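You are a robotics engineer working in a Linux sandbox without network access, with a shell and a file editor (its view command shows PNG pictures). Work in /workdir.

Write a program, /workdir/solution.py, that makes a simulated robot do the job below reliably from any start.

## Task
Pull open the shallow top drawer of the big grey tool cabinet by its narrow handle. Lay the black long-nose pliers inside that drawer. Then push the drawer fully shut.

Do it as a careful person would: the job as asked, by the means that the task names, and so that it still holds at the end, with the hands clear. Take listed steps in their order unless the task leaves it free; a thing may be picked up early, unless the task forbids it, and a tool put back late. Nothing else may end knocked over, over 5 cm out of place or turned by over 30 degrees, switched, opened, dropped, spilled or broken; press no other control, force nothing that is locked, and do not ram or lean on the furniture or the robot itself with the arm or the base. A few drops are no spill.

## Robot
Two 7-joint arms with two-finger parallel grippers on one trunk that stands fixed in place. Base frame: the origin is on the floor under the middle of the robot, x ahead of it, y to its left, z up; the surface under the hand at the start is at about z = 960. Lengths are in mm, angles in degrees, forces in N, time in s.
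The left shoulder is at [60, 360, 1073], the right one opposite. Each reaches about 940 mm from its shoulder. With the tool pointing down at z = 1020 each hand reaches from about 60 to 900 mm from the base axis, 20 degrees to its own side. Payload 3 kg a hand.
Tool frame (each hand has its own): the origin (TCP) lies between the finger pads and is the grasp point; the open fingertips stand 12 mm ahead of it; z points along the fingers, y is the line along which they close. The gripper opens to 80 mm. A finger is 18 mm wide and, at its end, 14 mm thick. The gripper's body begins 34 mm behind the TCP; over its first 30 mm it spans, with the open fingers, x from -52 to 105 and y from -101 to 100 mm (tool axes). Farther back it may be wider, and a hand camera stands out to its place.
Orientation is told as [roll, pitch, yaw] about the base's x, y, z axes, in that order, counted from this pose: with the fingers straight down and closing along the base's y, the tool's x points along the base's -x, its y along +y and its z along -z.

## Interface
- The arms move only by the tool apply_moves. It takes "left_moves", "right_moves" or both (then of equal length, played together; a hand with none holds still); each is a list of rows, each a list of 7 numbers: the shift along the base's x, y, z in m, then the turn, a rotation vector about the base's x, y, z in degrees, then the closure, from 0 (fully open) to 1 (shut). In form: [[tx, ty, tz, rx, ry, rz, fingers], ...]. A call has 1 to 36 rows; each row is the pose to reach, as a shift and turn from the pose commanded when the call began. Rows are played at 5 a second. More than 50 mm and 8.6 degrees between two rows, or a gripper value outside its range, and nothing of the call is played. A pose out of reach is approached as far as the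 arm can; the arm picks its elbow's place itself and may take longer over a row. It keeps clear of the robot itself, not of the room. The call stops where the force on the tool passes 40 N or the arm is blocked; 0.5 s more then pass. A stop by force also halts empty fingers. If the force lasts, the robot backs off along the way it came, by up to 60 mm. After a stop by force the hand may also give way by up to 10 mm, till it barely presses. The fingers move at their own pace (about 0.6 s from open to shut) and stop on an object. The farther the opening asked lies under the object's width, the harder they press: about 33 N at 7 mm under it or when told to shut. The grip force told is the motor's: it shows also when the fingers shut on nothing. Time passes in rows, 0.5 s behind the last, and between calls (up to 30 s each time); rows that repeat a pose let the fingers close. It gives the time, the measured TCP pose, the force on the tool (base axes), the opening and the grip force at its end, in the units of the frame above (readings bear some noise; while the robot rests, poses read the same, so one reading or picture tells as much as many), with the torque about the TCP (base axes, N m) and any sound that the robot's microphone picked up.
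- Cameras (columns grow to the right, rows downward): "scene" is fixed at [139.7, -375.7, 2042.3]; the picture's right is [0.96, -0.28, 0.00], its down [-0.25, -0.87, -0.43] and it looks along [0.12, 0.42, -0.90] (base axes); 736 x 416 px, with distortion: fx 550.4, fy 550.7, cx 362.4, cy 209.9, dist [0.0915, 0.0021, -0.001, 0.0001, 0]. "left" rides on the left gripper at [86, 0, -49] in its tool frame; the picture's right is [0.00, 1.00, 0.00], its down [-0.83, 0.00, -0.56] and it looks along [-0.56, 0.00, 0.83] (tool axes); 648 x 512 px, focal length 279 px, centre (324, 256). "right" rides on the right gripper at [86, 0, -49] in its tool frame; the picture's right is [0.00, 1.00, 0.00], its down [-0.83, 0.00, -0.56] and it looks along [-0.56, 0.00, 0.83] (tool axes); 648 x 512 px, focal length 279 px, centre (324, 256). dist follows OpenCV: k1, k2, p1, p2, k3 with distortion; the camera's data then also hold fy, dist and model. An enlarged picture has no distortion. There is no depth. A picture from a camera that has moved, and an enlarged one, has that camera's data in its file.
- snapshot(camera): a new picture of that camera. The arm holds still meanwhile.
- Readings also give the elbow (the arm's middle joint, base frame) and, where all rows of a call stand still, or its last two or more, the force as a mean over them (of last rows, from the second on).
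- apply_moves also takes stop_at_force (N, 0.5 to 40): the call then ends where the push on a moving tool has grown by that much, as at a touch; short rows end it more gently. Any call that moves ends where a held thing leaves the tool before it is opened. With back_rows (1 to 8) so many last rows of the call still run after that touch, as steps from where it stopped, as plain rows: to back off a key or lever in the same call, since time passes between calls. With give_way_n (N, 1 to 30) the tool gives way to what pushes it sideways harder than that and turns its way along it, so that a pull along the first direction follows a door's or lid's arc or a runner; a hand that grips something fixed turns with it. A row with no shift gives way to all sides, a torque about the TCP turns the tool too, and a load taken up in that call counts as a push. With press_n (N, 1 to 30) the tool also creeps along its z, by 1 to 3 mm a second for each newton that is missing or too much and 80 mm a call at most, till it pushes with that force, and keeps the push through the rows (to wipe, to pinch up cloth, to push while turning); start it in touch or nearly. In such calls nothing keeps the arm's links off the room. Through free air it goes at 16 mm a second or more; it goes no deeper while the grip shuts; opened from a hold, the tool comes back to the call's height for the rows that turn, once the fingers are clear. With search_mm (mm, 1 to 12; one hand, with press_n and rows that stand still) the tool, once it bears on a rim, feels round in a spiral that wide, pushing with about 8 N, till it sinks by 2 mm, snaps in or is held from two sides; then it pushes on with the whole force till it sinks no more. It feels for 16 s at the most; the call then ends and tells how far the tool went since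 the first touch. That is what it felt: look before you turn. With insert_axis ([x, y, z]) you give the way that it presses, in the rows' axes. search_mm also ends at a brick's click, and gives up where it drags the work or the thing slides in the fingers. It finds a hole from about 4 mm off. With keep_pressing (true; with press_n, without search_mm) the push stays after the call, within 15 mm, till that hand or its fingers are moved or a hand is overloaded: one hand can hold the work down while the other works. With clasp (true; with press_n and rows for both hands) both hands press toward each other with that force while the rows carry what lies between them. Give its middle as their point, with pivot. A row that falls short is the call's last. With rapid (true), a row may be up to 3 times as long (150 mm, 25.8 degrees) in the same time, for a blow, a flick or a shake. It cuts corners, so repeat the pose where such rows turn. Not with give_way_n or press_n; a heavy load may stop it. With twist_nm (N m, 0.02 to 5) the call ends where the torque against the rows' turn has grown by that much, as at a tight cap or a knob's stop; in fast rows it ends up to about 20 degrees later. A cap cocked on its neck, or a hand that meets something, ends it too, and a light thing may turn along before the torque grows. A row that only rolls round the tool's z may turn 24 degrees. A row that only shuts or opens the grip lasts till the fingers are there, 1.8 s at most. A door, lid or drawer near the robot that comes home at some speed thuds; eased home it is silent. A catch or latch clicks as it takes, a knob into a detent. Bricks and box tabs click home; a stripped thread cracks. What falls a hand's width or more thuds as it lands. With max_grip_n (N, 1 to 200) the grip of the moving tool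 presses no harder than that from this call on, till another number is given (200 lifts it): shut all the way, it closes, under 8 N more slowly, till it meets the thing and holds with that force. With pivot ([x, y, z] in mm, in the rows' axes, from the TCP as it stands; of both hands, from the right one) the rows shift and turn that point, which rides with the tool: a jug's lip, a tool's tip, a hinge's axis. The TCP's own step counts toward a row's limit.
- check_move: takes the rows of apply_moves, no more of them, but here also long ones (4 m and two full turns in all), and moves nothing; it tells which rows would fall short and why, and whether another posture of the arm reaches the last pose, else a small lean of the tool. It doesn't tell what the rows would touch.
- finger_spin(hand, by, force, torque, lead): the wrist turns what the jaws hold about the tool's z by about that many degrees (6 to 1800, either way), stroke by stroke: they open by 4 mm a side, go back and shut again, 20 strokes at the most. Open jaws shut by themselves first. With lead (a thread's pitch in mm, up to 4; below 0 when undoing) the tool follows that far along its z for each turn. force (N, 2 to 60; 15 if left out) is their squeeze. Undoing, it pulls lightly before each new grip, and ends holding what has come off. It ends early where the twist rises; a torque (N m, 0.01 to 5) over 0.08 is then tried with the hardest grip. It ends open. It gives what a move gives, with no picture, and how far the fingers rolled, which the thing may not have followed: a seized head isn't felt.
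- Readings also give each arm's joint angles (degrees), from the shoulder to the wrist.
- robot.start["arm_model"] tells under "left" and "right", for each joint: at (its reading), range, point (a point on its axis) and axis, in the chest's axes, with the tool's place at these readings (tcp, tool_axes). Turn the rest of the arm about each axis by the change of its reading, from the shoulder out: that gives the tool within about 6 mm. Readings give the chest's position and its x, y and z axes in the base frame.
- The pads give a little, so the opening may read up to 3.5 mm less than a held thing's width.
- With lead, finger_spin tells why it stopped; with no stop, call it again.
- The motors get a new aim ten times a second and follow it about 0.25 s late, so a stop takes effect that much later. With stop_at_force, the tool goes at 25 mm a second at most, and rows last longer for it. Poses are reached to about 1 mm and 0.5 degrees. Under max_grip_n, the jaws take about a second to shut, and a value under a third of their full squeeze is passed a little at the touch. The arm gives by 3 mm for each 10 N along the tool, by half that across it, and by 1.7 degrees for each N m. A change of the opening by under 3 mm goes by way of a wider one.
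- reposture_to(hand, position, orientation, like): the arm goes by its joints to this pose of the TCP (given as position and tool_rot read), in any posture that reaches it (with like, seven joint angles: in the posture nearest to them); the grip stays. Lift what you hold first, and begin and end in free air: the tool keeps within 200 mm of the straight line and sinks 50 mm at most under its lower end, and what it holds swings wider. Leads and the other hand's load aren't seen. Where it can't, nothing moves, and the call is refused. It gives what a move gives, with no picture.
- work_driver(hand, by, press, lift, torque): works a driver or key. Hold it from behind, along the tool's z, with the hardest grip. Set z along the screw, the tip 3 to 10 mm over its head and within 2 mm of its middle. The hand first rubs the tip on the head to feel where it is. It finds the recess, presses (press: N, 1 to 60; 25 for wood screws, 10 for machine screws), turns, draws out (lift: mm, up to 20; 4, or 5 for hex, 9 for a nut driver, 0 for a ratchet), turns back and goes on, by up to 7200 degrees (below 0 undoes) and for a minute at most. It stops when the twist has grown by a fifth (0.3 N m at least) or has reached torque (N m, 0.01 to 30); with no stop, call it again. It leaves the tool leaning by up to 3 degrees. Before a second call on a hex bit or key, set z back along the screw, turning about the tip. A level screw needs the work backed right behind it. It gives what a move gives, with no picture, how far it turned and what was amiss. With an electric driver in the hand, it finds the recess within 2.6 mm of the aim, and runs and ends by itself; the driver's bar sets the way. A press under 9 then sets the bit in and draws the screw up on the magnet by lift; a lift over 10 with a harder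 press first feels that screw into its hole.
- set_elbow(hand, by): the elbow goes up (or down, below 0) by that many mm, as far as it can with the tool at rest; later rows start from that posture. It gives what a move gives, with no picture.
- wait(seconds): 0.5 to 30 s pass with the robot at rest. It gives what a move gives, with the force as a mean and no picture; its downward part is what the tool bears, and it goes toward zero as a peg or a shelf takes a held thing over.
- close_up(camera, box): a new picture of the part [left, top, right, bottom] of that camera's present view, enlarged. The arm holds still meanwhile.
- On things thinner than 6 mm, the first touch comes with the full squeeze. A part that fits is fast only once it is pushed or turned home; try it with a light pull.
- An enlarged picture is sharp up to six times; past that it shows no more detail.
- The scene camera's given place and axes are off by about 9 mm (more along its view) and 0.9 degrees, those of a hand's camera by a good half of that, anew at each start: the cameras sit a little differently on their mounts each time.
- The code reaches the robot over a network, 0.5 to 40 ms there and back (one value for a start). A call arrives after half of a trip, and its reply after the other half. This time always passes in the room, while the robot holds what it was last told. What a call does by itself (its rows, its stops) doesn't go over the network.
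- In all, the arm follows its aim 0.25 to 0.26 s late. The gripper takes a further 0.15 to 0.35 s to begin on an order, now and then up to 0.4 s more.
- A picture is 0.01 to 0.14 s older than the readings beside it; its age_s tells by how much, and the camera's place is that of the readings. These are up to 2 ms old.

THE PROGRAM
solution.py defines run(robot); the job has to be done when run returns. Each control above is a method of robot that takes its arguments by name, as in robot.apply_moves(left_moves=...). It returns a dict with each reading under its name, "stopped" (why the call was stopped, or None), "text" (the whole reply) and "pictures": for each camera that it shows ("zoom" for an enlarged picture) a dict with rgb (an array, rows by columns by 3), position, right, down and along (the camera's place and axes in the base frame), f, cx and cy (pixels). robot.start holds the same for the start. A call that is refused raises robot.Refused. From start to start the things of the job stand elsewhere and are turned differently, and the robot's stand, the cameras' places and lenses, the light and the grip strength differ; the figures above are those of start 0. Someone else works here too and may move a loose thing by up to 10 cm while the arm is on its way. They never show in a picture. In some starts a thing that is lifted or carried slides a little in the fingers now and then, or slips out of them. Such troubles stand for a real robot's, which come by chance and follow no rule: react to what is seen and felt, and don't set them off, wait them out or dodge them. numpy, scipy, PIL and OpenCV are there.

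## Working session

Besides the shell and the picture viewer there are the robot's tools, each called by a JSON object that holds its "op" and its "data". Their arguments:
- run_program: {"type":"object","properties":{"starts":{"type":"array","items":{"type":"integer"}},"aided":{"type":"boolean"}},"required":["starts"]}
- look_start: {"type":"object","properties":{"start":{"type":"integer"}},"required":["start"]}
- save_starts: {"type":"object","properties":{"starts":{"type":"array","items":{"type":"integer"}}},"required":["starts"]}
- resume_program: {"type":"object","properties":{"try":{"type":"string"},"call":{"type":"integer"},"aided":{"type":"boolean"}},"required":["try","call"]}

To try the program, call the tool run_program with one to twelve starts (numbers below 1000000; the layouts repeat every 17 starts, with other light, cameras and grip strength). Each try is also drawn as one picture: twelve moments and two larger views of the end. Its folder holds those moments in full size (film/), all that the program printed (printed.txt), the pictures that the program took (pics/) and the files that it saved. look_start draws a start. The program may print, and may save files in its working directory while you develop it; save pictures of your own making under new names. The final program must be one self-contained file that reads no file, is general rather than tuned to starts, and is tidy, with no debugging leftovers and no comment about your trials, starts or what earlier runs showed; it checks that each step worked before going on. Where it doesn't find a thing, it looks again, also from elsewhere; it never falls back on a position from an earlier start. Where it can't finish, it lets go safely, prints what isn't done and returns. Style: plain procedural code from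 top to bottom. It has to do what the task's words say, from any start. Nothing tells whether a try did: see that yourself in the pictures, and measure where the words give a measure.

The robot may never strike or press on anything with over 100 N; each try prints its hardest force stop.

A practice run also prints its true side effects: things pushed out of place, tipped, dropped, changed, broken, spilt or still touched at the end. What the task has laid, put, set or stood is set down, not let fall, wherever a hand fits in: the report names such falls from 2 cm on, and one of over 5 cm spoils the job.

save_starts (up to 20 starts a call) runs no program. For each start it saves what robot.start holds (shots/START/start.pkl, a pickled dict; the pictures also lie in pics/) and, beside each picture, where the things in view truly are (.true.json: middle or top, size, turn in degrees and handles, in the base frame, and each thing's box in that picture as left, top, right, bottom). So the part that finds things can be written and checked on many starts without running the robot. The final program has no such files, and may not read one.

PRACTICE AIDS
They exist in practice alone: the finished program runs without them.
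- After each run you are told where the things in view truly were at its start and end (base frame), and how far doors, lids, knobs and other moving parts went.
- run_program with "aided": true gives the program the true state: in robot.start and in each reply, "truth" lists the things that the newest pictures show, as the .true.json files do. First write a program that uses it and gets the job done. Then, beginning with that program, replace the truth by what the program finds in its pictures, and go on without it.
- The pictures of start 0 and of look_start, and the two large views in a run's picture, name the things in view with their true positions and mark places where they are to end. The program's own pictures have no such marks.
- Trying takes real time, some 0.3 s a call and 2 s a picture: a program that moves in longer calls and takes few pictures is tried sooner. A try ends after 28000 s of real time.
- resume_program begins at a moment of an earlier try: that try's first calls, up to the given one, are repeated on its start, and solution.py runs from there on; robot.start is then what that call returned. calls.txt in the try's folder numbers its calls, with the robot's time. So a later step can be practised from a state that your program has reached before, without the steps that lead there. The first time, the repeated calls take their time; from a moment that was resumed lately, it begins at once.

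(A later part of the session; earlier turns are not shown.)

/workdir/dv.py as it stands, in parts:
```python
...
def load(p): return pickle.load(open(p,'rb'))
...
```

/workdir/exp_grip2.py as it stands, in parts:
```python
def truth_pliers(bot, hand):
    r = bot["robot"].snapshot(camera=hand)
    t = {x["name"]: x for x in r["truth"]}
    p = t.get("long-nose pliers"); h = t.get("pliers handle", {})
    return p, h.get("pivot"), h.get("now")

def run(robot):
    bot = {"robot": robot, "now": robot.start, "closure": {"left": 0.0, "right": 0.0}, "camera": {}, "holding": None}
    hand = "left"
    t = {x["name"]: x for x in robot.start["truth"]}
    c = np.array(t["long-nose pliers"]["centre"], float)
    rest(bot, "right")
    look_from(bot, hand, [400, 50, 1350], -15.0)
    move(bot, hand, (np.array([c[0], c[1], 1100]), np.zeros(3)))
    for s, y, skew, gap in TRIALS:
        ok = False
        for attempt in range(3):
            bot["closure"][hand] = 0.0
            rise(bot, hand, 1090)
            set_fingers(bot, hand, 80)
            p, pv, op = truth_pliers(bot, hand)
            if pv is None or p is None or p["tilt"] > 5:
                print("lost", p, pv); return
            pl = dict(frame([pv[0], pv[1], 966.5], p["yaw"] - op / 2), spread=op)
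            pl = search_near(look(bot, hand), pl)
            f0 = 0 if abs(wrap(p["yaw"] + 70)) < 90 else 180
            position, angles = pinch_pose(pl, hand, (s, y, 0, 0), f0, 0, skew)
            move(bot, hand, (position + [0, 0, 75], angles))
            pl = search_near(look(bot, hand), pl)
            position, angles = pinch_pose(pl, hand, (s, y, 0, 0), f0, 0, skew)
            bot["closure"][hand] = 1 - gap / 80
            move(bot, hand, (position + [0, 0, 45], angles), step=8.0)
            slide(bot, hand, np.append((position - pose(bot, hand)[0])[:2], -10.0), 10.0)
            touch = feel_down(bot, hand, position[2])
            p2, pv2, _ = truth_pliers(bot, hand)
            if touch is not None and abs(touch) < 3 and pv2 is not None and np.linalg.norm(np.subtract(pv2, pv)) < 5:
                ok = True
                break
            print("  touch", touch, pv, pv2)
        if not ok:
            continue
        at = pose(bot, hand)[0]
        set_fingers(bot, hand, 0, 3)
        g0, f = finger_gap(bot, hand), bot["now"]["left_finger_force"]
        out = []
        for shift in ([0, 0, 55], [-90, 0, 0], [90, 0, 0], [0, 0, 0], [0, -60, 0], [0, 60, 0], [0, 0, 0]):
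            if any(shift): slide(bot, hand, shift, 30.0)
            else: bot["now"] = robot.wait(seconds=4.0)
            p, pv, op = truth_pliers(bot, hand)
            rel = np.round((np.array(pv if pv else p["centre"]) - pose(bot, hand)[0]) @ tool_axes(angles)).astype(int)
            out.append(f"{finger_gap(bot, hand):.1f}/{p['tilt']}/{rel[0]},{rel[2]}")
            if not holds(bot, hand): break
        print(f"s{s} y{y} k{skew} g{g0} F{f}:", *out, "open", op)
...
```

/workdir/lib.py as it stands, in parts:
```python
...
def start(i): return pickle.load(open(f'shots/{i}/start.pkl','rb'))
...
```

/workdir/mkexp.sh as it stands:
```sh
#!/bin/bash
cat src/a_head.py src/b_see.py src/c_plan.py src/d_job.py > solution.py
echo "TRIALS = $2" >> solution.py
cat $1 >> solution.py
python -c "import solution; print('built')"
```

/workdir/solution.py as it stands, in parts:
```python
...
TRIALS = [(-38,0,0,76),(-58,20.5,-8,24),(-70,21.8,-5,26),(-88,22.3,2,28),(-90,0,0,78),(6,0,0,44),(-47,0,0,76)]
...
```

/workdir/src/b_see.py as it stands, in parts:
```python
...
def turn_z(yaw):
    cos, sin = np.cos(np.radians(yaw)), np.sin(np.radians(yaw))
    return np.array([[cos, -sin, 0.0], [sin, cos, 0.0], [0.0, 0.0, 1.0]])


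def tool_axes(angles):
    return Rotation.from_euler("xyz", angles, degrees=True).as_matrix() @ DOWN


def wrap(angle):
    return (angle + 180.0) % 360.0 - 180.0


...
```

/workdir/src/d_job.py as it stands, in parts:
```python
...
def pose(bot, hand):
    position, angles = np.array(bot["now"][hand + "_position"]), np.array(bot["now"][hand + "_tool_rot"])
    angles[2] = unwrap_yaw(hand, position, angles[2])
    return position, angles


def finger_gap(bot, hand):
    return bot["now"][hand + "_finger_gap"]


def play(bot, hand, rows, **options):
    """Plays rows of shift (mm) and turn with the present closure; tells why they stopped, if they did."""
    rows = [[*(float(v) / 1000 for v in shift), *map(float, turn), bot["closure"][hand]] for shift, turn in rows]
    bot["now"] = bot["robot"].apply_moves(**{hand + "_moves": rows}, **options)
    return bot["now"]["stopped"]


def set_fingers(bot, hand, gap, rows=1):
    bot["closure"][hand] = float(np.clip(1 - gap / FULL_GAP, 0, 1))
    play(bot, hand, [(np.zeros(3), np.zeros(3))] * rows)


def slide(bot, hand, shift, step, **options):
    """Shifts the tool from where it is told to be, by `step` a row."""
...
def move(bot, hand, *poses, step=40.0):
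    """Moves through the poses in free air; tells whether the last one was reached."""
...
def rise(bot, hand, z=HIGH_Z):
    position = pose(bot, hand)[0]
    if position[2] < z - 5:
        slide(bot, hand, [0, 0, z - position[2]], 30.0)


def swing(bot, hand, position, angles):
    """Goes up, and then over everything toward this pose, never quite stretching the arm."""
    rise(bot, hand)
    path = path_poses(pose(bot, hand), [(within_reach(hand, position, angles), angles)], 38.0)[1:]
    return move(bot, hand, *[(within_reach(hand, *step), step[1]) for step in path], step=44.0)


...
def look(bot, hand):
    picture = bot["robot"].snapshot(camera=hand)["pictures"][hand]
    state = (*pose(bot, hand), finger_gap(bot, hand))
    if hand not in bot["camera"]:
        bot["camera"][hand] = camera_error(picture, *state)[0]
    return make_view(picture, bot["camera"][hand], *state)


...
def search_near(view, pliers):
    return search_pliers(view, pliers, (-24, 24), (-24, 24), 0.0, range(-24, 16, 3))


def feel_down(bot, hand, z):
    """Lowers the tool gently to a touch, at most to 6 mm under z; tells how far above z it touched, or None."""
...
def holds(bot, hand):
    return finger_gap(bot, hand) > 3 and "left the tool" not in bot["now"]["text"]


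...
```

```bash
cd /workdir
python - <<'E'
s=open('exp_grip2.py').read()
a=s.index("        out = []"); 
s=s[:a]+'''        goal = np.array([690.0, 90.0, at[2] + 35])
        def state():
            p, pv, op = truth_pliers(bot, hand)
            rel = np.round((np.array(pv if pv else p["centre"]) - pose(bot, hand)[0]) @ tool_axes(angles)).astype(int)
            return f"{finger_gap(bot, hand):.1f}/{p['tilt']}/{rel[0]},{rel[2]}"
        before = state()
        up = at + [0, 0, 35]
        move(bot, hand, (up, angles), (up, angles), (up + [-110, 20, 0], angles), (up + [-110, -70, 0], angles), (goal + [0, -50, 0], angles), (goal, angles), (goal, angles), step=32.0)
        after = state()
        print(f"{'one' if y else 'two'} F{f:.0f} {before} > {after}", "" if holds(bot, hand) else "LOST " + str(bot["now"]["stopped"])[:18], end="; ")
        if holds(bot, hand):
            feel_down(bot, hand, at[2])
            set_fingers(bot, hand, gap)
        slide(bot, hand, [0, 0, 30], 10.0)
'''
open('exp_grip3.py','w').write(s)
E
./mkexp.sh exp_grip3.py "[(-38,0,0,76),(-56,20.2,-9,24)]*5"
```

```text
built
```

{"op": "run_program", "data": {"starts": [18,25,35,42,52,59], "aided": true}}

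```text
start 18: the program ran to its end; ended at 223 s after 193 calls; force stops 0; side effects: none; picture: runs/019_start18/film.png
truly, at the start (base frame, mm): top tool cabinet drawer middle [601.0, -130.0, 872.0], slid to 0.0 (shut 0.0, open 375.0); long-nose pliers middle [734.0, 67.0, 966.0], turned 157.0 degrees; hand brush middle [560.0, -224.0, 999.0], turned -90.0 degrees; pliers handle middle [734.0, 43.0, 966.0], turned to -0.0 degrees (shut 0.0, open 30.0); dustpan middle [760.0, -274.0, 992.0], turned -90.0 degrees; pinion gear middle [806.0, 387.0, 912.0], turned 83.0 degrees; pinion gear middle [803.0, 412.0, 912.0], turned -9.0 degrees; top right small parts cabinet drawer middle [850.0, 413.0, 925.0], slid to 0.0 (shut 0.0, open 117.0); pinion gear middle [808.0, 443.0, 912.0], turned 115.0 degrees; pinion gear middle [837.0, 413.0, 912.0], turned -113.0 degrees; pinion gear middle [838.0, 445.0, 912.0], turned 85.0 degrees; bearing bush middle [804.0, 494.0, 910.0], turned -62.0 degrees
truly, at the end (base frame, mm): top tool cabinet drawer middle [601.0, -130.0, 872.0], slid to 0.0 (shut 0.0, open 375.0); long-nose pliers middle [689.0, 124.0, 966.0], turned 151.0 degrees; pliers handle middle [685.0, 100.0, 966.0], turned to 0.6 degrees (shut 0.0, open 30.0); second tool cabinet drawer middle [601.0, -130.0, 779.0], slid to 0.0 (shut 0.0, open 375.0); top right small parts cabinet drawer middle [850.0, 413.0, 925.0], slid to 0.0 (shut 0.0, open 117.0); hand brush middle [560.0, -224.0, 999.0], turned -90.0 degrees; middle right small parts cabinet drawer middle [850.0, 413.0, 847.0], slid to 0.0 (shut 0.0, open 117.0); third tool cabinet drawer middle [601.0, -130.0, 685.0], slid to 0.0 (shut 0.0, open 375.0); dustpan middle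 [760.0, -274.0, 992.0], turned -90.0 degrees; bottom right small parts cabinet drawer middle [850.0, 413.0, 770.0], slid to 0.0 (shut 0.0, open 117.0)
truly, parts that move: top tool cabinet drawer slides from 0 (shut) to 375 (open) mm: 0 at the start, 0 to 0 on the way, 0 at the end; pliers handle turns from 0 (shut) to 30 (open) degrees: -0 at the start, -0 to 1.2 on the way, 0.6 at the end; top right small parts cabinet drawer slides from 0 (shut) to 117 (open) mm: 0 at the start, 0 to 0 on the way, 0 at the end; second tool cabinet drawer slides from 0 (shut) to 375 (open) mm: 0 at the start, 0 to 0 on the way, 0 at the end; middle right small parts cabinet drawer slides from 0 (shut) to 117 (open) mm: 0 at the start, 0 to 0 on the way, 0 at the end; third tool cabinet drawer slides from 0 (shut) to 375 (open) mm: 0 at the start, 0 to 0 on the way, 0 at the end; fourth tool cabinet drawer slides from 0 (shut) to 375 (open) mm: 0 at the start, 0 to 0 on the way, 0 at the end; bottom right small parts cabinet drawer slides from 0 (shut) to 117 (open) mm: 0 at the start, 0 to 0 on the way, 0 at the end
two F24 49.8/0/39,12 > 49.8/0/39,12 ; one F24 13.9/0/58,12 > 13.9/0/58,13 ; two F24 49.5/0/39,12 > 49.5/0/38,12 ; one F23 14.3/0/59,12 > 14.2/1/59,11 ; two F24 50.2/0/40,12 > 49.7/0/39,12 ; one F24 14.0/0/59,12 > 14.0/0/59,12 ; two F24 49.7/0/40,12 > 49.8/1/39,12 ; one F24 13.8/0/59,12 > 13.7/1/58,12 ; two F24 49.6/0/39,13 > 49.5/0/38,12 ; one F24 14.0/0/58,12 > 13.9/1/58,12 ;

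start 25: the program ran to its end; ended at 205 s after 184 calls; force stops 0; side effects: hand brush tipped; hand brush was pushed out of place; picture: runs/019_start25/film.png
truly, at the start (base frame, mm): top tool cabinet drawer middle [601.0, -130.0, 872.0], slid to 0.0 (shut 0.0, open 375.0); long-nose pliers middle [703.0, 104.0, 966.0], turned 147.0 degrees; hand brush middle [560.0, -164.0, 999.0], turned -90.0 degrees; pliers handle middle [698.0, 80.0, 966.0], turned to -0.0 degrees (shut 0.0, open 30.0); dustpan middle [760.0, -214.0, 992.0], turned -90.0 degrees
truly, at the end (base frame, mm): top tool cabinet drawer middle [601.0, -130.0, 872.0], slid to 0.0 (shut 0.0, open 375.0); long-nose pliers middle [655.0, 52.0, 966.0], turned 139.0 degrees; pliers handle middle [647.0, 29.0, 966.0], turned to -0.0 degrees (shut 0.0, open 30.0); hand brush middle [606.0, -181.0, 978.0], turned -89.0 degrees; pinion gear middle [806.0, 387.0, 912.0], turned 83.0 degrees; pinion gear middle [833.0, 383.0, 912.0], turned -37.0 degrees; second tool cabinet drawer middle [601.0, -130.0, 779.0], slid to 0.0 (shut 0.0, open 375.0); dustpan middle [762.0, -214.0, 992.0], turned -90.0 degrees; pinion gear middle [803.0, 412.0, 912.0], turned -9.0 degrees; shaft collar middle [806.0, 381.0, 832.0], turned 176.0 degrees; top right small parts cabinet drawer middle [850.0, 413.0, 925.0], slid to 0.0 (shut 0.0, open 117.0); shaft collar middle [840.0, 385.0, 832.0], turned 65.0 degrees; middle right small parts cabinet drawer middle [850.0, 413.0, 847.0], slid to 0.0 (shut 0.0, open 117.0); third tool cabinet drawer middle [601.0, -130.0, 685.0], slid to 0.0 (shut 0.0, open 375.0); bottom right small parts cabinet drawer middle [850.0, 413.0, 770.0], slid to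 0.0 (shut 0.0, open 117.0)
truly, parts that move: top tool cabinet drawer slides from 0 (shut) to 375 (open) mm: 0 at the start, 0 to 0 on the way, 0 at the end; pliers handle turns from 0 (shut) to 30 (open) degrees: -0 at the start, -0 to 1.6 on the way, -0 at the end; top right small parts cabinet drawer slides from 0 (shut) to 117 (open) mm: 0 at the start, 0 to 0 on the way, 0 at the end; second tool cabinet drawer slides from 0 (shut) to 375 (open) mm: 0 at the start, 0 to 0 on the way, 0 at the end; middle right small parts cabinet drawer slides from 0 (shut) to 117 (open) mm: 0 at the start, 0 to 0 on the way, 0 at the end; third tool cabinet drawer slides from 0 (shut) to 375 (open) mm: 0 at the start, 0 to 0 on the way, 0 at the end; bottom right small parts cabinet drawer slides from 0 (shut) to 117 (open) mm: 0 at the start, 0 to 0 on the way, 0 at the end; fourth tool cabinet drawer slides from 0 (shut) to 375 (open) mm: 0 at the start, 0 to 0 on the way, 0 at the end
two F21 49.4/0/39,12 > 49.4/0/38,13 ; one F21 14.0/0/58,12 > 0.2/0/53,47 LOST stopped in row 17 ; two F21 50.5/0/41,12 > 48.0/1/35,11 ; one F21 14.3/0/59,13 > 14.2/0/59,12 ; two F21 49.8/0/39,13 > 48.3/2/37,11 ; one F22 13.7/0/60,13 > 13.6/3/59,13 ; two F21 49.2/0/38,12 > 49.2/0/37,12 ; one F21 14.2/0/59,13 > 14.1/1/59,12 ; two F21 51.1/0/42,13 > 0.0/0/58,44 LOST stopped in row 17 ; one F21 13.9/0/60,13 > 0.1/0/28,49 LOST stopped in row 20 ;

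start 35: the program ran to its end; ended at 221 s after 193 calls; force stops 0; side effects: none; picture: runs/019_start35/film.png
truly, at the start (base frame, mm): top tool cabinet drawer middle [601.0, -130.0, 872.0], slid to 0.0 (shut 0.0, open 375.0); long-nose pliers middle [734.0, 67.0, 966.0], turned 157.0 degrees; hand brush middle [560.0, -224.0, 999.0], turned -90.0 degrees; pliers handle middle [734.0, 43.0, 966.0], turned to -0.0 degrees (shut 0.0, open 30.0); dustpan middle [760.0, -274.0, 992.0], turned -90.0 degrees; pinion gear middle [806.0, 387.0, 912.0], turned 83.0 degrees; pinion gear middle [803.0, 412.0, 912.0], turned -9.0 degrees; top right small parts cabinet drawer middle [850.0, 413.0, 925.0], slid to 0.0 (shut 0.0, open 117.0); pinion gear middle [837.0, 413.0, 912.0], turned -113.0 degrees; pinion gear middle [808.0, 443.0, 912.0], turned 115.0 degrees; pinion gear middle [838.0, 445.0, 912.0], turned 85.0 degrees; shaft collar middle [806.0, 381.0, 832.0], turned 176.0 degrees; middle right small parts cabinet drawer middle [850.0, 413.0, 847.0], slid to 0.0 (shut 0.0, open 117.0); bearing bush middle [806.0, 530.0, 910.0], turned -134.0 degrees
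truly, at the end (base frame, mm): top tool cabinet drawer middle [601.0, -130.0, 872.0], slid to 0.0 (shut 0.0, open 375.0); long-nose pliers middle [686.0, 124.0, 966.0], turned 154.0 degrees; pliers handle middle [684.0, 99.0, 966.0], turned to 0.8 degrees (shut 0.0, open 30.0); second tool cabinet drawer middle [601.0, -130.0, 779.0], slid to 0.0 (shut 0.0, open 375.0); pinion gear middle [803.0, 412.0, 912.0], turned -9.0 degrees; top right small parts cabinet drawer middle [850.0, 413.0, 925.0], slid to 0.0 (shut 0.0, open 117.0); hand brush middle [560.0, -224.0, 999.0], turned -90.0 degrees; middle right small parts cabinet drawer middle [850.0, 413.0, 847.0], slid to 0.0 (shut 0.0, open 117.0); third tool cabinet drawer middle [601.0, -130.0, 685.0], slid to 0.0 (shut 0.0, open 375.0); dustpan middle [760.0, -274.0, 992.0], turned -90.0 degrees; bottom right small parts cabinet drawer middle [850.0, 413.0, 770.0], slid to 0.0 (shut 0.0, open 117.0); parts scale tare button middle [474.0, 395.0, 759.0], slid to -0.0 (shut 0.0, open 2.0)
truly, parts that move: top tool cabinet drawer slides from 0 (shut) to 375 (open) mm: 0 at the start, 0 to 0 on the way, 0 at the end; pliers handle turns from 0 (shut) to 30 (open) degrees: -0 at the start, -0 to 0.9 on the way, 0.8 at the end; top right small parts cabinet drawer slides from 0 (shut) to 117 (open) mm: 0 at the start, 0 to 0 on the way, 0 at the end; middle right small parts cabinet drawer slides from 0 (shut) to 117 (open) mm: 0 at the start, 0 to 0 on the way, 0 at the end; second tool cabinet drawer slides from 0 (shut) to 375 (open) mm: 0 at the start, 0 to 0 on the way, 0 at the end; bottom right small parts cabinet drawer slides from 0 (shut) to 117 (open) mm: 0 at the start, 0 to 0 on the way, 0 at the end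; parts scale tare button slides from 0 (shut) to 2 (open) mm: -0 at the start, -0 to -0 on the way, -0 at the end; top left small parts cabinet drawer slides from 0 (shut) to 117 (open) mm: 0 at the start, 0 to 0 on the way, 0 at the end
two F34 49.6/0/39,12 > 49.6/0/39,12 ; one F34 14.2/0/57,13 > 14.2/1/57,12 ; two F34 48.5/0/37,12 > 48.5/0/37,12 ; one F33 13.9/0/59,12 > 13.9/0/58,12 ; two F34 48.4/0/36,12 > 48.6/0/37,12 ; one F34 14.0/0/60,12 > 14.0/0/59,13 ; two F34 48.9/0/37,12 > 48.4/0/37,13 ; one F34 14.0/0/58,12 > 14.0/0/58,12 ; two F34 49.4/0/38,13 > 49.3/0/38,12 ; one F34 13.9/0/59,12 > 13.8/0/59,12 ;

start 42: the program ran to its end; ended at 212 s after 187 calls; force stops 0; side effects: none; picture: runs/019_start42/film.png
truly, at the start (base frame, mm): top tool cabinet drawer middle [601.0, -130.0, 872.0], slid to 0.0 (shut 0.0, open 375.0); long-nose pliers middle [703.0, 104.0, 966.0], turned 147.0 degrees; hand brush middle [560.0, -164.0, 999.0], turned -90.0 degrees; pliers handle middle [698.0, 80.0, 966.0], turned to -0.0 degrees (shut 0.0, open 30.0); dustpan middle [760.0, -214.0, 992.0], turned -90.0 degrees; pinion gear middle [806.0, 387.0, 912.0], turned 83.0 degrees; pinion gear middle [803.0, 412.0, 912.0], turned -9.0 degrees; top right small parts cabinet drawer middle [850.0, 413.0, 925.0], slid to 0.0 (shut 0.0, open 117.0); pinion gear middle [837.0, 413.0, 912.0], turned -113.0 degrees; pinion gear middle [808.0, 443.0, 912.0], turned 115.0 degrees; second tool cabinet drawer middle [601.0, -130.0, 779.0], slid to 0.0 (shut 0.0, open 375.0)
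truly, at the end (base frame, mm): top tool cabinet drawer middle [601.0, -130.0, 872.0], slid to 0.0 (shut 0.0, open 375.0); long-nose pliers middle [705.0, 124.0, 966.0], turned 121.0 degrees; pliers handle middle [690.0, 105.0, 966.0], turned to 0.9 degrees (shut 0.0, open 30.0); second tool cabinet drawer middle [601.0, -130.0, 779.0], slid to 0.0 (shut 0.0, open 375.0); hand brush middle [562.0, -189.0, 999.0], turned -99.0 degrees; dustpan middle [760.0, -214.0, 992.0], turned -90.0 degrees; top right small parts cabinet drawer middle [850.0, 413.0, 925.0], slid to 0.0 (shut 0.0, open 117.0); middle right small parts cabinet drawer middle [850.0, 413.0, 847.0], slid to 0.0 (shut 0.0, open 117.0); third tool cabinet drawer middle [601.0, -130.0, 685.0], slid to 0.0 (shut 0.0, open 375.0); bottom right small parts cabinet drawer middle [850.0, 413.0, 770.0], slid to 0.0 (shut 0.0, open 117.0)
truly, parts that move: top tool cabinet drawer slides from 0 (shut) to 375 (open) mm: 0 at the start, 0 to 0 on the way, 0 at the end; pliers handle turns from 0 (shut) to 30 (open) degrees: -0 at the start, -0 to 1.2 on the way, 0.9 at the end; top right small parts cabinet drawer slides from 0 (shut) to 117 (open) mm: 0 at the start, 0 to 0 on the way, 0 at the end; second tool cabinet drawer slides from 0 (shut) to 375 (open) mm: 0 at the start, 0 to 0 on the way, 0 at the end; middle right small parts cabinet drawer slides from 0 (shut) to 117 (open) mm: 0 at the start, 0 to 0 on the way, 0 at the end; third tool cabinet drawer slides from 0 (shut) to 375 (open) mm: 0 at the start, 0 to 0 on the way, 0 at the end; bottom right small parts cabinet drawer slides from 0 (shut) to 117 (open) mm: 0 at the start, 0 to 0 on the way, 0 at the end; fourth tool cabinet drawer slides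 from 0 (shut) to 375 (open) mm: 0 at the start, 0 to 0 on the way, 0 at the end
two F43 48.8/0/38,13 > 49.1/1/38,12 ; one F44 14.1/0/57,12 > 14.0/1/57,12 ; two F43 49.2/0/39,12 > 49.3/0/37,12 ; one F43 13.7/0/60,12 > 13.6/1/60,12 ; two F43 49.3/0/38,12 > 0.2/1/6,49 LOST stopped in row 7 (; one F43 13.8/0/58,12 > 13.4/4/58,12 ; two F43 49.4/0/39,11 > 0.2/0/16,48 LOST stopped in row 13 ; one F43 13.7/0/58,13 > 13.7/1/57,12 ; two F43 49.0/0/37,12 > 49.0/0/38,12 ; one F44 13.6/0/60,13 > 13.6/0/60,13 ;

start 52: the program ran to its end; ended at 218 s after 193 calls; force stops 0; side effects: none; picture: runs/019_start52/film.png
truly, at the start (base frame, mm): top tool cabinet drawer middle [601.0, -130.0, 872.0], slid to 0.0 (shut 0.0, open 375.0); long-nose pliers middle [734.0, 67.0, 966.0], turned 157.0 degrees; hand brush middle [560.0, -224.0, 999.0], turned -90.0 degrees; dustpan middle [760.0, -274.0, 992.0], turned -90.0 degrees; pliers handle middle [734.0, 43.0, 966.0], turned to -0.0 degrees (shut 0.0, open 30.0); second tool cabinet drawer middle [601.0, -130.0, 779.0], slid to 0.0 (shut 0.0, open 375.0)
truly, at the end (base frame, mm): top tool cabinet drawer middle [601.0, -130.0, 872.0], slid to 0.0 (shut 0.0, open 375.0); long-nose pliers middle [689.0, 123.0, 966.0], turned 151.0 degrees; pliers handle middle [685.0, 99.0, 966.0], turned to 0.7 degrees (shut 0.0, open 30.0); second tool cabinet drawer middle [601.0, -130.0, 779.0], slid to 0.0 (shut 0.0, open 375.0); top right small parts cabinet drawer middle [850.0, 413.0, 925.0], slid to 0.0 (shut 0.0, open 117.0); hand brush middle [560.0, -224.0, 999.0], turned -90.0 degrees; middle right small parts cabinet drawer middle [850.0, 413.0, 847.0], slid to 0.0 (shut 0.0, open 117.0); third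 tool cabinet drawer middle [601.0, -130.0, 685.0], slid to 0.0 (shut 0.0, open 375.0); dustpan middle [760.0, -274.0, 992.0], turned -90.0 degrees; bottom right small parts cabinet drawer middle [850.0, 413.0, 770.0], slid to 0.0 (shut 0.0, open 117.0)
truly, parts that move: top tool cabinet drawer slides from 0 (shut) to 375 (open) mm: 0 at the start, 0 to 0 on the way, 0 at the end; pliers handle turns from 0 (shut) to 30 (open) degrees: -0 at the start, -0 to 1.6 on the way, 0.7 at the end; second tool cabinet drawer slides from 0 (shut) to 375 (open) mm: 0 at the start, 0 to 0 on the way, 0 at the end; top right small parts cabinet drawer slides from 0 (shut) to 117 (open) mm: 0 at the start, 0 to 0 on the way, 0 at the end; middle right small parts cabinet drawer slides from 0 (shut) to 117 (open) mm: 0 at the start, 0 to 0 on the way, 0 at the end; third tool cabinet drawer slides from 0 (shut) to 375 (open) mm: 0 at the start, 0 to 0 on the way, 0 at the end; bottom right small parts cabinet drawer slides from 0 (shut) to 117 (open) mm: 0 at the start, 0 to 0 on the way, 0 at the end; fourth tool cabinet drawer slides from 0 (shut) to 375 (open) mm: 0 at the start, 0 to 0 on the way, 0 at the end
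two F21 49.5/0/38,12 > 49.5/1/38,12 ; one F20 14.0/0/59,12 > 14.0/0/59,12 ; two F20 50.3/0/40,12 > 50.3/0/40,12 ; one F21 14.0/0/59,13 > 14.0/1/59,12 ; two F21 49.9/0/39,13 > 49.8/0/39,13 ; one F21 14.0/0/59,13 > 14.0/1/59,12 ; two F21 49.6/0/39,12 > 49.5/0/38,12 ; one F21 14.2/0/60,13 > 14.1/1/60,13 ; two F21 49.6/0/39,12 > 49.6/1/40,12 ; one F21 14.3/0/58,12 > 14.2/0/58,12 ;

start 59: the program ran to its end; ended at 204 s after 184 calls; force stops 0; side effects: none; picture: runs/019_start59/film.png
truly, at the start (base frame, mm): top tool cabinet drawer middle [601.0, -130.0, 872.0], slid to 0.0 (shut 0.0, open 375.0); long-nose pliers middle [703.0, 104.0, 966.0], turned 147.0 degrees; hand brush middle [560.0, -164.0, 999.0], turned -90.0 degrees; pliers handle middle [698.0, 80.0, 966.0], turned to -0.0 degrees (shut 0.0, open 30.0); dustpan middle [760.0, -214.0, 992.0], turned -90.0 degrees; pinion gear middle [806.0, 387.0, 912.0], turned 83.0 degrees; pinion gear middle [803.0, 412.0, 912.0], turned -9.0 degrees; pinion gear middle [833.0, 383.0, 912.0], turned -37.0 degrees; pinion gear middle [808.0, 443.0, 912.0], turned 115.0 degrees; top right small parts cabinet drawer middle [850.0, 413.0, 925.0], slid to 0.0 (shut 0.0, open 117.0); pinion gear middle [837.0, 413.0, 912.0], turned -113.0 degrees; second tool cabinet drawer middle [601.0, -130.0, 779.0], slid to 0.0 (shut 0.0, open 375.0)
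truly, at the end (base frame, mm): top tool cabinet drawer middle [601.0, -130.0, 872.0], slid to 0.0 (shut 0.0, open 375.0); long-nose pliers middle [693.0, 124.0, 966.0], turned 142.0 degrees; pliers handle middle [686.0, 100.0, 966.0], turned to 0.7 degrees (shut 0.0, open 30.0); hand brush middle [568.0, -163.0, 999.0], turned -106.0 degrees; second tool cabinet drawer middle [601.0, -130.0, 779.0], slid to 0.0 (shut 0.0, open 375.0); pinion gear middle [806.0, 387.0, 912.0], turned 83.0 degrees; pinion gear middle [833.0, 383.0, 912.0], turned -37.0 degrees; dustpan middle [760.0, -214.0, 992.0], turned -90.0 degrees; pinion gear middle [803.0, 412.0, 912.0], turned -9.0 degrees; pinion gear middle [837.0, 413.0, 912.0], turned -113.0 degrees; top right small parts cabinet drawer middle [850.0, 413.0, 925.0], slid to 0.0 (shut 0.0, open 117.0); pinion gear middle [808.0, 443.0, 912.0], turned 115.0 degrees; middle right small parts cabinet drawer middle [850.0, 413.0, 847.0], slid to 0.0 (shut 0.0, open 117.0); third tool cabinet drawer middle [601.0, -130.0, 685.0], slid to 0.0 (shut 0.0, open 375.0); bottom right small parts cabinet drawer middle [850.0, 413.0, 770.0], slid to 0.0 (shut 0.0, open 117.0)
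truly, parts that move: top tool cabinet drawer slides from 0 (shut) to 375 (open) mm: 0 at the start, 0 to 0 on the way, 0 at the end; pliers handle turns from 0 (shut) to 30 (open) degrees: -0 at the start, -0 to 1.1 on the way, 0.7 at the end; top right small parts cabinet drawer slides from 0 (shut) to 117 (open) mm: 0 at the start, 0 to 0 on the way, 0 at the end; second tool cabinet drawer slides from 0 (shut) to 375 (open) mm: 0 at the start, 0 to 0 on the way, 0 at the end; middle right small parts cabinet drawer slides from 0 (shut) to 117 (open) mm: 0 at the start, 0 to 0 on the way, 0 at the end; third tool cabinet drawer slides from 0 (shut) to 375 (open) mm: 0 at the start, 0 to 0 on the way, 0 at the end; bottom right small parts cabinet drawer slides from 0 (shut) to 117 (open) mm: 0 at the start, 0 to 0 on the way, 0 at the end; fourth tool cabinet drawer slides from 0 (shut) to 375 (open) mm: 0 at the start, 0 to 0 on the way, 0 at the end
two F36 50.1/0/40,12 > 50.0/0/40,12 ; one F36 13.9/0/59,12 > 0.1/0/-24,47 LOST stopped in row 8 (; two F36 50.5/0/41,13 > 0.1/0/3,48 LOST stopped in row 11 ; one F36 13.7/0/59,12 > 0.0/0/-21,50 LOST stopped in row 8 (; two F36 50.0/0/40,12 > 50.0/0/40,12 ; one F36 13.8/0/59,12 > 13.7/1/58,12 ; two F36 49.8/0/39,13 > 49.8/0/39,12 ; one F36 13.9/0/60,13 > 13.9/1/60,12 ; two F36 50.4/0/41,13 > 50.4/0/40,13 ; one F36 13.7/0/59,12 > 13.7/0/59,12 ;
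```

```bash
cd /workdir
python - <<'E'
s=open('exp_grip2.py').read()
s=s.replace("for s, y, skew, gap in TRIALS:","for s, y, skew, gap, pitch, f0, force in TRIALS:")
s=s.replace("            f0 = 0 if abs(wrap(p[\"yaw\"] + 70)) < 90 else 180\n","")
s=s.replace("f0, 0, skew)","f0, pitch, skew)")
s=s.replace("            pl = search_near(look(bot, hand), pl)\n","",1)
s=s.replace("            move(bot, hand, (position + [0, 0, 75], angles))","            swing(bot, hand, position + [0, 0, 150], angles); move(bot, hand, (position + [0, 0, 75], angles))")
s=s.replace("            bot[\"closure\"][hand] = 0.0\n            rise(bot, hand, 1090)\n            set_fingers(bot, hand, 80)","            bot[\"closure\"][hand] = 0.0\n            rise(bot, hand, 1070)")
a=s.index("        at = pose(bot, hand)[0]")
s=s[:a]+'''        at, ang = pose(bot, hand)
        bot["closure"][hand] = 1.0
        play(bot, hand, [(np.zeros(3), np.zeros(3))] * 3, max_grip_n=force)
        g0, f = finger_gap(bot, hand), bot["now"]["left_finger_force"]
        def state():
            p, pv, op = truth_pliers(bot, hand)
            rel = np.round((np.array(pv if pv else p["centre"]) - pose(bot, hand)[0]) @ turn_z(pose(bot, hand)[1][2])).astype(int)
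            return f"g{finger_gap(bot, hand):.1f} {rel[0]},{rel[1]} yaw{wrap(p['yaw'] - pose(bot, hand)[1][2]):.0f} t{p['tilt']} o{op}"
        out = [state()]
        if g0 > 3:
            home = np.array([690.0, 100, at[2] + 1.5]) + turn_z(YAW) @ [s + 38, y, 0]
            a2 = ang + [0, 0, wrap(YAW + f0 - ang[2])]
            move(bot, hand, (at + [-70, 0, 1.5], ang), (home + [0, 40, 0], a2 + [0, 0, 15]), (home, a2), step=12.0)
            out.append(state())
        print(f"s{s} y{y} k{skew} p{pitch} f{f0} F{f:.0f} dz{at[2] - position[2]:.1f}:", " > ".join(out))
        bot["closure"][hand] = 1 - gap / 80
        play(bot, hand, [(np.zeros(3), np.zeros(3))], max_grip_n=200)
        slide(bot, hand, [0, 0, 30], 10.0)
'''
open('exp_drag.py','w').write(s)
E
./mkexp.sh exp_drag.py "[(6,0,0,44,p,0,200) for p in (15,26,35,42)]+[(6,0,0,44,-18,180,200),(6,0,25,56,26,0,200),(6,0,45,66,26,0,200),(-88,0,0,78,26,0,200),(-88,0,0,78,42,0,200),(-88,22.3,0,28,35,0,200),(-58,20.5,-8,24,26,0,200),(-88,0,25,80,26,0,200)]+[(26,0,0,40,35,0,5),(38,0,0,36,42,0,5),(26,0,0,40,-18,180,5),(26,0,0,40,35,0,10)]; YAW=170"
```

```text
built
```

{"op": "run_program", "data": {"starts": [18,35], "aided": true}}

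```text
start 18: the program ran to its end; ended at 359 s after 305 calls; force stops 3, the hardest at 40 N; side effects: none; picture: runs/020_start18/film.png
truly, at the start (base frame, mm): top tool cabinet drawer middle [601.0, -130.0, 872.0], slid to 0.0 (shut 0.0, open 375.0); long-nose pliers middle [734.0, 67.0, 966.0], turned 157.0 degrees; hand brush middle [560.0, -224.0, 999.0], turned -90.0 degrees; pliers handle middle [734.0, 43.0, 966.0], turned to -0.0 degrees (shut 0.0, open 30.0); dustpan middle [760.0, -274.0, 992.0], turned -90.0 degrees; pinion gear middle [806.0, 387.0, 912.0], turned 83.0 degrees; pinion gear middle [803.0, 412.0, 912.0], turned -9.0 degrees; top right small parts cabinet drawer middle [850.0, 413.0, 925.0], slid to 0.0 (shut 0.0, open 117.0); pinion gear middle [808.0, 443.0, 912.0], turned 115.0 degrees; pinion gear middle [837.0, 413.0, 912.0], turned -113.0 degrees; pinion gear middle [838.0, 445.0, 912.0], turned 85.0 degrees; bearing bush middle [804.0, 494.0, 910.0], turned -62.0 degrees
truly, at the end (base frame, mm): top tool cabinet drawer middle [601.0, -130.0, 872.0], slid to 0.0 (shut 0.0, open 375.0); long-nose pliers middle [693.0, 129.0, 966.0], turned 161.0 degrees; pliers handle middle [694.0, 105.0, 966.0], turned to 0.2 degrees (shut 0.0, open 30.0); pinion gear middle [803.0, 412.0, 912.0], turned -9.0 degrees; second tool cabinet drawer middle [601.0, -130.0, 779.0], slid to 0.0 (shut 0.0, open 375.0); parts scale tare button middle [474.0, 395.0, 759.0], slid to -0.0 (shut 0.0, open 2.0); top right small parts cabinet drawer middle [850.0, 413.0, 925.0], slid to 0.0 (shut 0.0, open 117.0); hand brush middle [560.0, -224.0, 999.0], turned -90.0 degrees; parts scale middle [560.0, 450.0, 749.0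], turned -90.0 degrees; middle right small parts cabinet drawer middle [850.0, 413.0, 847.0], slid to 0.0 (shut 0.0, open 117.0); third tool cabinet drawer middle [601.0, -130.0, 685.0], slid to 0.0 (shut 0.0, open 375.0); hex standoff middle [807.0, 416.0, 758.0], turned 46.0 degrees; bottom right small parts cabinet drawer middle [850.0, 413.0, 770.0], slid to 0.0 (shut 0.0, open 117.0)
truly, parts that move: top tool cabinet drawer slides from 0 (shut) to 375 (open) mm: 0 at the start, 0 to 0 on the way, 0 at the end; pliers handle turns from 0 (shut) to 30 (open) degrees: -0 at the start, -0 to 3 on the way, 0.2 at the end; top right small parts cabinet drawer slides from 0 (shut) to 117 (open) mm: 0 at the start, 0 to 0 on the way, 0 at the end; second tool cabinet drawer slides from 0 (shut) to 375 (open) mm: 0 at the start, 0 to 0 on the way, 0 at the end; middle right small parts cabinet drawer slides from 0 (shut) to 117 (open) mm: 0 at the start, 0 to 0 on the way, 0 at the end; third tool cabinet drawer slides from 0 (shut) to 375 (open) mm: 0 at the start, 0 to 0 on the way, 0 at the end; bottom right small parts cabinet drawer slides from 0 (shut) to 117 (open) mm: 0 at the start, 0 to 0 on the way, 0 at the end; fourth tool cabinet drawer slides from 0 (shut) to 375 (open) mm: 0 at the start, 0 to 0 on the way, 0 at the end
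s6 y0 k0 p15 f0 F24 dz0.1: g22.7 -6,0 yaw0 t0 o-0.0 > g22.3 -6,0 yaw-0 t1 o-0.0
s6 y0 k0 p26 f0 F24 dz0.2: g22.9 -5,0 yaw0 t0 o-0.0 > g22.9 -5,0 yaw-0 t0 o-0.0
  touch 0.30798754137265405 [650.0, 106.0, 960.0] [662.0, 46.0, 960.0]
s6 y0 k0 p35 f0 F24 dz0.1: g22.6 -5,0 yaw-0 t0 o-0.0 > g22.6 -6,0 yaw-0 t1 o-0.0
s6 y0 k0 p42 f0 F24 dz0.1: g22.7 -5,0 yaw-1 t0 o-0.0 > g22.7 -4,0 yaw0 t1 o-0.0
s6 y0 k0 p-18 f180 F25 dz0.2: g22.5 4,0 yaw-180 t0 o-0.0 > g22.5 4,0 yaw-180 t0 o-0.0
s6 y0 k25 p26 f0 F24 dz0.6: g22.5 -12,0 yaw0 t0 o-0.0 > g22.5 -12,0 yaw1 t1 o-0.0
  touch 5.6691311233082615 [660.0, 105.0, 960.0] [660.0, 105.0, 960.0]
  touch 5.769131123308284 [660.0, 105.0, 960.0] [660.0, 105.0, 960.0]
  touch 6.869131123308307 [660.0, 105.0, 960.0] [660.0, 105.0, 960.0]
s-88 y0 k0 p26 f0 F24 dz0.5: g57.8 86,0 yaw-0 t0 o-0.0 > g57.8 86,0 yaw-0 t2 o-0.0
s-88 y0 k0 p42 f0 F24 dz0.3: g57.6 86,-1 yaw0 t0 o-0.0 > g57.6 86,-1 yaw0 t1 o-0.0
s-88 y22.3 k0 p35 f0 F24 dz0.3: g14.3 86,-21 yaw2 t0 o0.8 > g14.2 85,-22 yaw2 t1 o1.8
s-58 y20.5 k-8 p26 f0 F24 dz0.4: g13.7 59,-14 yaw9 t0 o3.0 > g13.6 58,-14 yaw8 t0 o2.4
s-88 y0 k25 p26 f0 F24 dz0.4: g58.0 81,-9 yaw-6 t3 o-0.0 > g57.6 81,-9 yaw-6 t3 o-0.0
s26 y0 k0 p35 f0 F4 dz0.1: g22.5 -24,0 yaw-1 t0 o-0.0 > g15.2 -41,-2 yaw5 t0 o-0.0
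s38 y0 k0 p42 f0 F7 dz-0.0: g0.0 -64,0 yaw-1 t0 o-0.0
s26 y0 k0 p-18 f180 F4 dz0.5: g22.7 24,0 yaw-180 t0 o-0.0 > g22.7 24,0 yaw-180 t0 o-0.0
s26 y0 k0 p35 f0 F9 dz0.4: g22.6 -23,0 yaw-1 t0 o-0.0 > g0.0 -61,13 yaw-21 t0 o0.2

start 35: the program ran to its end; ended at 347 s after 294 calls; force stops 0; side effects: none; picture: runs/020_start35/film.png
truly, at the start (base frame, mm): top tool cabinet drawer middle [601.0, -130.0, 872.0], slid to 0.0 (shut 0.0, open 375.0); long-nose pliers middle [734.0, 67.0, 966.0], turned 157.0 degrees; hand brush middle [560.0, -224.0, 999.0], turned -90.0 degrees; pliers handle middle [734.0, 43.0, 966.0], turned to -0.0 degrees (shut 0.0, open 30.0); dustpan middle [760.0, -274.0, 992.0], turned -90.0 degrees; pinion gear middle [806.0, 387.0, 912.0], turned 83.0 degrees; pinion gear middle [803.0, 412.0, 912.0], turned -9.0 degrees; top right small parts cabinet drawer middle [850.0, 413.0, 925.0], slid to 0.0 (shut 0.0, open 117.0); pinion gear middle [837.0, 413.0, 912.0], turned -113.0 degrees; pinion gear middle [808.0, 443.0, 912.0], turned 115.0 degrees; pinion gear middle [838.0, 445.0, 912.0], turned 85.0 degrees; shaft collar middle [806.0, 381.0, 832.0], turned 176.0 degrees; middle right small parts cabinet drawer middle [850.0, 413.0, 847.0], slid to 0.0 (shut 0.0, open 117.0); bearing bush middle [806.0, 530.0, 910.0], turned -134.0 degrees
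truly, at the end (base frame, mm): top tool cabinet drawer middle [601.0, -130.0, 872.0], slid to 0.0 (shut 0.0, open 375.0); long-nose pliers middle [687.0, 111.0, 966.0], turned 171.0 degrees; pliers handle middle [692.0, 88.0, 966.0], turned to -0.0 degrees (shut 0.0, open 30.0); second tool cabinet drawer middle [601.0, -130.0, 779.0], slid to 0.0 (shut 0.0, open 375.0); hand brush middle [560.0, -224.0, 999.0], turned -90.0 degrees; top right small parts cabinet drawer middle [850.0, 413.0, 925.0], slid to 0.0 (shut 0.0, open 117.0); third tool cabinet drawer middle [601.0, -130.0, 685.0], slid to 0.0 (shut 0.0, open 375.0); parts scale tare button middle [474.0, 395.0, 759.0], slid to -0.0 (shut 0.0, open 2.0); middle right small parts cabinet drawer middle [850.0, 413.0, 847.0], slid to 0.0 (shut 0.0, open 117.0); parts scale middle [560.0, 450.0, 749.0], turned -90.0 degrees; bottom right small parts cabinet drawer middle [850.0, 413.0, 770.0], slid to 0.0 (shut 0.0, open 117.0); dustpan middle [760.0, -274.0, 992.0], turned -90.0 degrees
truly, parts that move: top tool cabinet drawer slides from 0 (shut) to 375 (open) mm: 0 at the start, 0 to 0 on the way, 0 at the end; pliers handle turns from 0 (shut) to 30 (open) degrees: -0 at the start, -0 to 5.3 on the way, -0 at the end; top right small parts cabinet drawer slides from 0 (shut) to 117 (open) mm: 0 at the start, 0 to 0 on the way, 0 at the end; middle right small parts cabinet drawer slides from 0 (shut) to 117 (open) mm: 0 at the start, 0 to 0 on the way, 0 at the end; second tool cabinet drawer slides from 0 (shut) to 375 (open) mm: 0 at the start, 0 to 0 on the way, 0 at the end; bottom right small parts cabinet drawer slides from 0 (shut) to 117 (open) mm: 0 at the start, 0 to 0 on the way, 0 at the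 end; parts scale tare button slides from 0 (shut) to 2 (open) mm: -0 at the start, -0 to -0 on the way, -0 at the end; top left small parts cabinet drawer slides from 0 (shut) to 117 (open) mm: 0 at the start, 0 to 0 on the way, 0 at the end
s6 y0 k0 p15 f0 F34 dz0.4: g22.5 -4,0 yaw0 t0 o-0.0 > g22.5 -5,0 yaw0 t0 o-0.0
s6 y0 k0 p26 f0 F34 dz0.4: g22.4 -6,0 yaw-0 t0 o-0.0 > g22.4 -5,0 yaw-0 t0 o-0.0
s6 y0 k0 p35 f0 F34 dz0.3: g22.2 -4,0 yaw0 t0 o-0.0 > g22.2 -4,-1 yaw-0 t1 o-0.0
s6 y0 k0 p42 f0 F34 dz0.4: g22.4 -2,0 yaw-0 t0 o-0.0 > g22.4 -3,0 yaw0 t0 o-0.0
s6 y0 k0 p-18 f180 F34 dz0.3: g22.3 5,0 yaw180 t0 o-0.0 > g22.3 5,0 yaw180 t1 o-0.0
s6 y0 k25 p26 f0 F34 dz0.5: g22.2 -9,0 yaw2 t0 o-0.0 > g22.2 -9,0 yaw2 t0 o-0.0
  touch 7.369131123308307 [656.0, 106.0, 960.0] [656.0, 106.0, 960.0]
  touch 6.369131123308307 [656.0, 106.0, 960.0] [656.0, 106.0, 960.0]
  touch 6.069131123308239 [656.0, 106.0, 960.0] [656.0, 106.0, 960.0]
s-88 y0 k0 p26 f0 F34 dz0.5: g57.4 91,0 yaw0 t0 o-0.0 > g57.4 91,1 yaw0 t2 o-0.0
s-88 y0 k0 p42 f0 F34 dz0.1: g57.4 86,1 yaw0 t0 o-0.0 > g57.4 86,0 yaw0 t1 o-0.0
s-88 y22.3 k0 p35 f0 F34 dz0.2: g13.7 89,-21 yaw3 t0 o2.5 > g13.7 89,-22 yaw3 t1 o3.1
s-58 y20.5 k-8 p26 f0 F34 dz0.1: g13.5 59,-14 yaw11 t0 o5.3 > g13.5 59,-14 yaw6 t0 o1.0
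s-88 y0 k25 p26 f0 F34 dz0.2: g58.1 83,-11 yaw-7 t2 o-0.0 > g57.9 82,-10 yaw-7 t3 o-0.0
s26 y0 k0 p35 f0 F4 dz0.2: g22.8 -23,0 yaw1 t0 o-0.0 > g22.8 -20,0 yaw3 t2 o-0.0
s38 y0 k0 p42 f0 F27 dz0.4: g0.0 -63,-1 yaw0 t0 o0.0
s26 y0 k0 p-18 f180 F7 dz0.4: g21.2 27,-1 yaw179 t0 o-0.0 > g18.5 32,3 yaw-170 t0 o-0.0
s26 y0 k0 p35 f0 F9 dz0.1: g22.3 -23,0 yaw1 t0 o-0.0 > g22.3 -22,-1 yaw1 t0 o-0.0
```

```bash
cd /workdir
cat dv.py t8.py; python - <<'E'
import pickle
s=pickle.load(open('/workdir/shots/0/start.pkl','rb'))
m=s['arm_model']['left']
print({k:(v if k!='joints' else [(j['at'],j['range']) for j in v]) for k,v in m.items()} if isinstance(m,dict) else m)
E
sed -n 1,60p kin.py
```

```text
"""dev helpers: load the sources, draw obstacle maps"""
import pickle,sys,glob,time
exec(''.join(open(f'/workdir/src/{n}.py').read() for n in ('a_head','b_see','c_plan','d_job')))
np.set_printoptions(suppress=True,precision=1,linewidth=200)
def load(p): return pickle.load(open(p,'rb'))
def regrey(v): return dict(v,grey=log_grey(v['rgb']),clear=v['clear']>0)
def plan_picture(cab,obs,extra=(),size=0.9):
    im=np.full((int(820*size),int(760*size),3),255,np.uint8)
    px=lambda L:(np.c_[380-L[:,1],520-L[:,0]]*size).astype(int)
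    L=to_local(cab,obs); L=L[np.argsort(L[:,2])]; L=L[L[:,2]<1045]
    col=cv2.applyColorMap(np.clip((L[:,2]-850)/195*255,0,255).astype(np.uint8)[:,None],cv2.COLORMAP_JET)[:,0]
    for p,c in zip(px(L),col): cv2.circle(im,tuple(map(int,p)),2,tuple(map(int,c)),-1)
    for pts in extra:
        for p in px(to_local(cab,pts)): cv2.circle(im,tuple(map(int,p)),1,(0,0,0),-1)
    return im
def side(*ims,h=None):
    h=h or max(i.shape[0] for i in ims)
    return np.hstack([cv2.resize(i,(int(i.shape[1]*h/i.shape[0]),h),interpolation=cv2.INTER_AREA) for i in ims])
def bgr(v,gamma=0.6): return (255*(v['rgb'][...,::-1]/255.)**gamma).astype(np.uint8)
from dv import *
def case(d,k=-1):
    a,m=load(sorted(glob.glob(f'runs/{d}/*_standing_on_mat.pkl'))[k]); b,l=load(sorted(glob.glob(f'runs/{d}/*_lying_in_drawer.pkl'))[k])
    view,cab,opening,pl=b
    views=[regrey(v) for v in a[0]]
    obs=np.vstack([cabinet_points(cab,opening),standing_on_mat(views,cab,pl),lying_in_drawer(regrey(view),cab,opening,pl)])
    return views,cab,opening,pl,obs
if __name__=='__main__':
  ims=[]
  for d in sys.argv[1:]:
    views,cab,opening,pl,obs=case(d)
    hands = [side for side in SIDE if abs(to_local(cab, SHOULDER[side])[1]) < 700]
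    print(d,lifting_pinches(pl,hands,obs,cab)[:1])
    t=time.time(); p=plan_drag(pl,hands,obs,cab,opening); print(time.time()-t,p)
    ex=[pliers_points(pl)]+([dragged(pl,pliers_points(pl),*p['drag'])] if p else [])
    ims.append(plan_picture(cab,obs,ex))
  cv2.imwrite('v1.png',side(*ims,h=560))
{'at': [9.77, -16.79, 8.86, 121.35, 2.63, 75.27, 17.57], 'range': [[-164.0, 164.0], [-99.0, 99.0], [-164.0, 164.0], [6.0, 174.0], [-164.0, 164.0], [-33.0, 179.0], [-209.0, 119.0]], 'point': [[60.0, 360.0, 0.0], [60.0, 360.0, 0.0], [-30.0, 375.5, 302.5], [44.8, 349.7, 326.1], [417.6, 227.6, 308.1], [417.6, 227.6, 308.1], [501.5, 201.0, 201.2]], 'axis': [[0.0, 0.0, -1.0], [0.1697, 0.9855, 0.0], [0.2847, -0.049, -0.9573], [0.3129, 0.9487, 0.0445], [-0.9219, 0.2922, 0.2542], [0.3021, 0.9533, 0.0001], [-0.0001, -0.0001, 1.0]], 'slides': [False, False, False, False, False, False, False], 'tcp': [501.5, 201.0, 101.2], 'tool_axes': [[-1.0, 0.0003, -0.0001], [0.0003, 1.0, 0.0001], [0.0001, 0.0001, -1.0]]}
from lib import *
class Arm:
    def __init__(s,st,h):
        m=st['arm_model'][h]; s.q0=np.radians(m['at']); s.rng=np.radians(m['range'])
        s.ch=np.array(st['chest position']); s.p=np.array(m['point'])+s.ch; s.a=np.array(m['axis']); s.a/=np.linalg.norm(s.a,axis=1)[:,None]
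        s.tcp=np.array(m['tcp'])+s.ch; s.R=np.array(m['tool_axes']).T
    def fk(s,q):
        R=np.eye(3); t=np.zeros(3); P=[];A=[]
        for i in range(7):
            p=R@s.p[i]+t; a=R@s.a[i]; P.append(p);A.append(a)
            d=q[i]-s.q0[i]; K=np.array([[0,-a[2],a[1]],[a[2],0,-a[0]],[-a[1],a[0],0]])
            Q=np.eye(3)+np.sin(d)*K+(1-np.cos(d))*K@K
            R=Q@R; t=Q@(t-p)+p
        return R@s.tcp+t,R@s.R,np.array(P),np.array(A)
    def ik(s,p,R,q,it=80,centre=0.0):
        q=q.copy(); mid=s.rng.mean(1); half=(s.rng[:,1]-s.rng[:,0])/2
        for k in range(it):
            t,Q,P,A=s.fk(q)
            e=np.r_[(p-t)/300,cv2.Rodrigues(R@Q.T)[0].ravel()]
            J=np.r_[np.cross(A,t-P).T/300,A.T]
            Ji=J.T@np.linalg.inv(J@J.T+1e-3*np.eye(6))
            d=Ji@e
            if centre and k<it-10: d+=(np.eye(7)-np.linalg.pinv(J)@J)@(-centre*((q-mid)/half)**5)
            elif np.abs(e).max()<5e-4: break
            d*=min(1,.3/np.abs(d).max())
            q=np.clip(q+d,s.rng[:,0],s.rng[:,1])
        return q,np.abs(e).max()<3e-3
    def margin(s,q): return np.degrees(np.minimum(q-s.rng[:,0],s.rng[:,1]-q))
def front(side,yaw=0,pitch=0):
    z=np.array([1,0,0.]);x=np.array([0,side,0.]);R=np.c_[x,np.cross(z,x),z]
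    return Rot.from_euler('yz',[pitch,yaw],degrees=True).as_matrix()@R
```

```bash
cd /workdir && python t8.py 017_start5
```

```text
017_start5 []
1.8918893337249756 None
```

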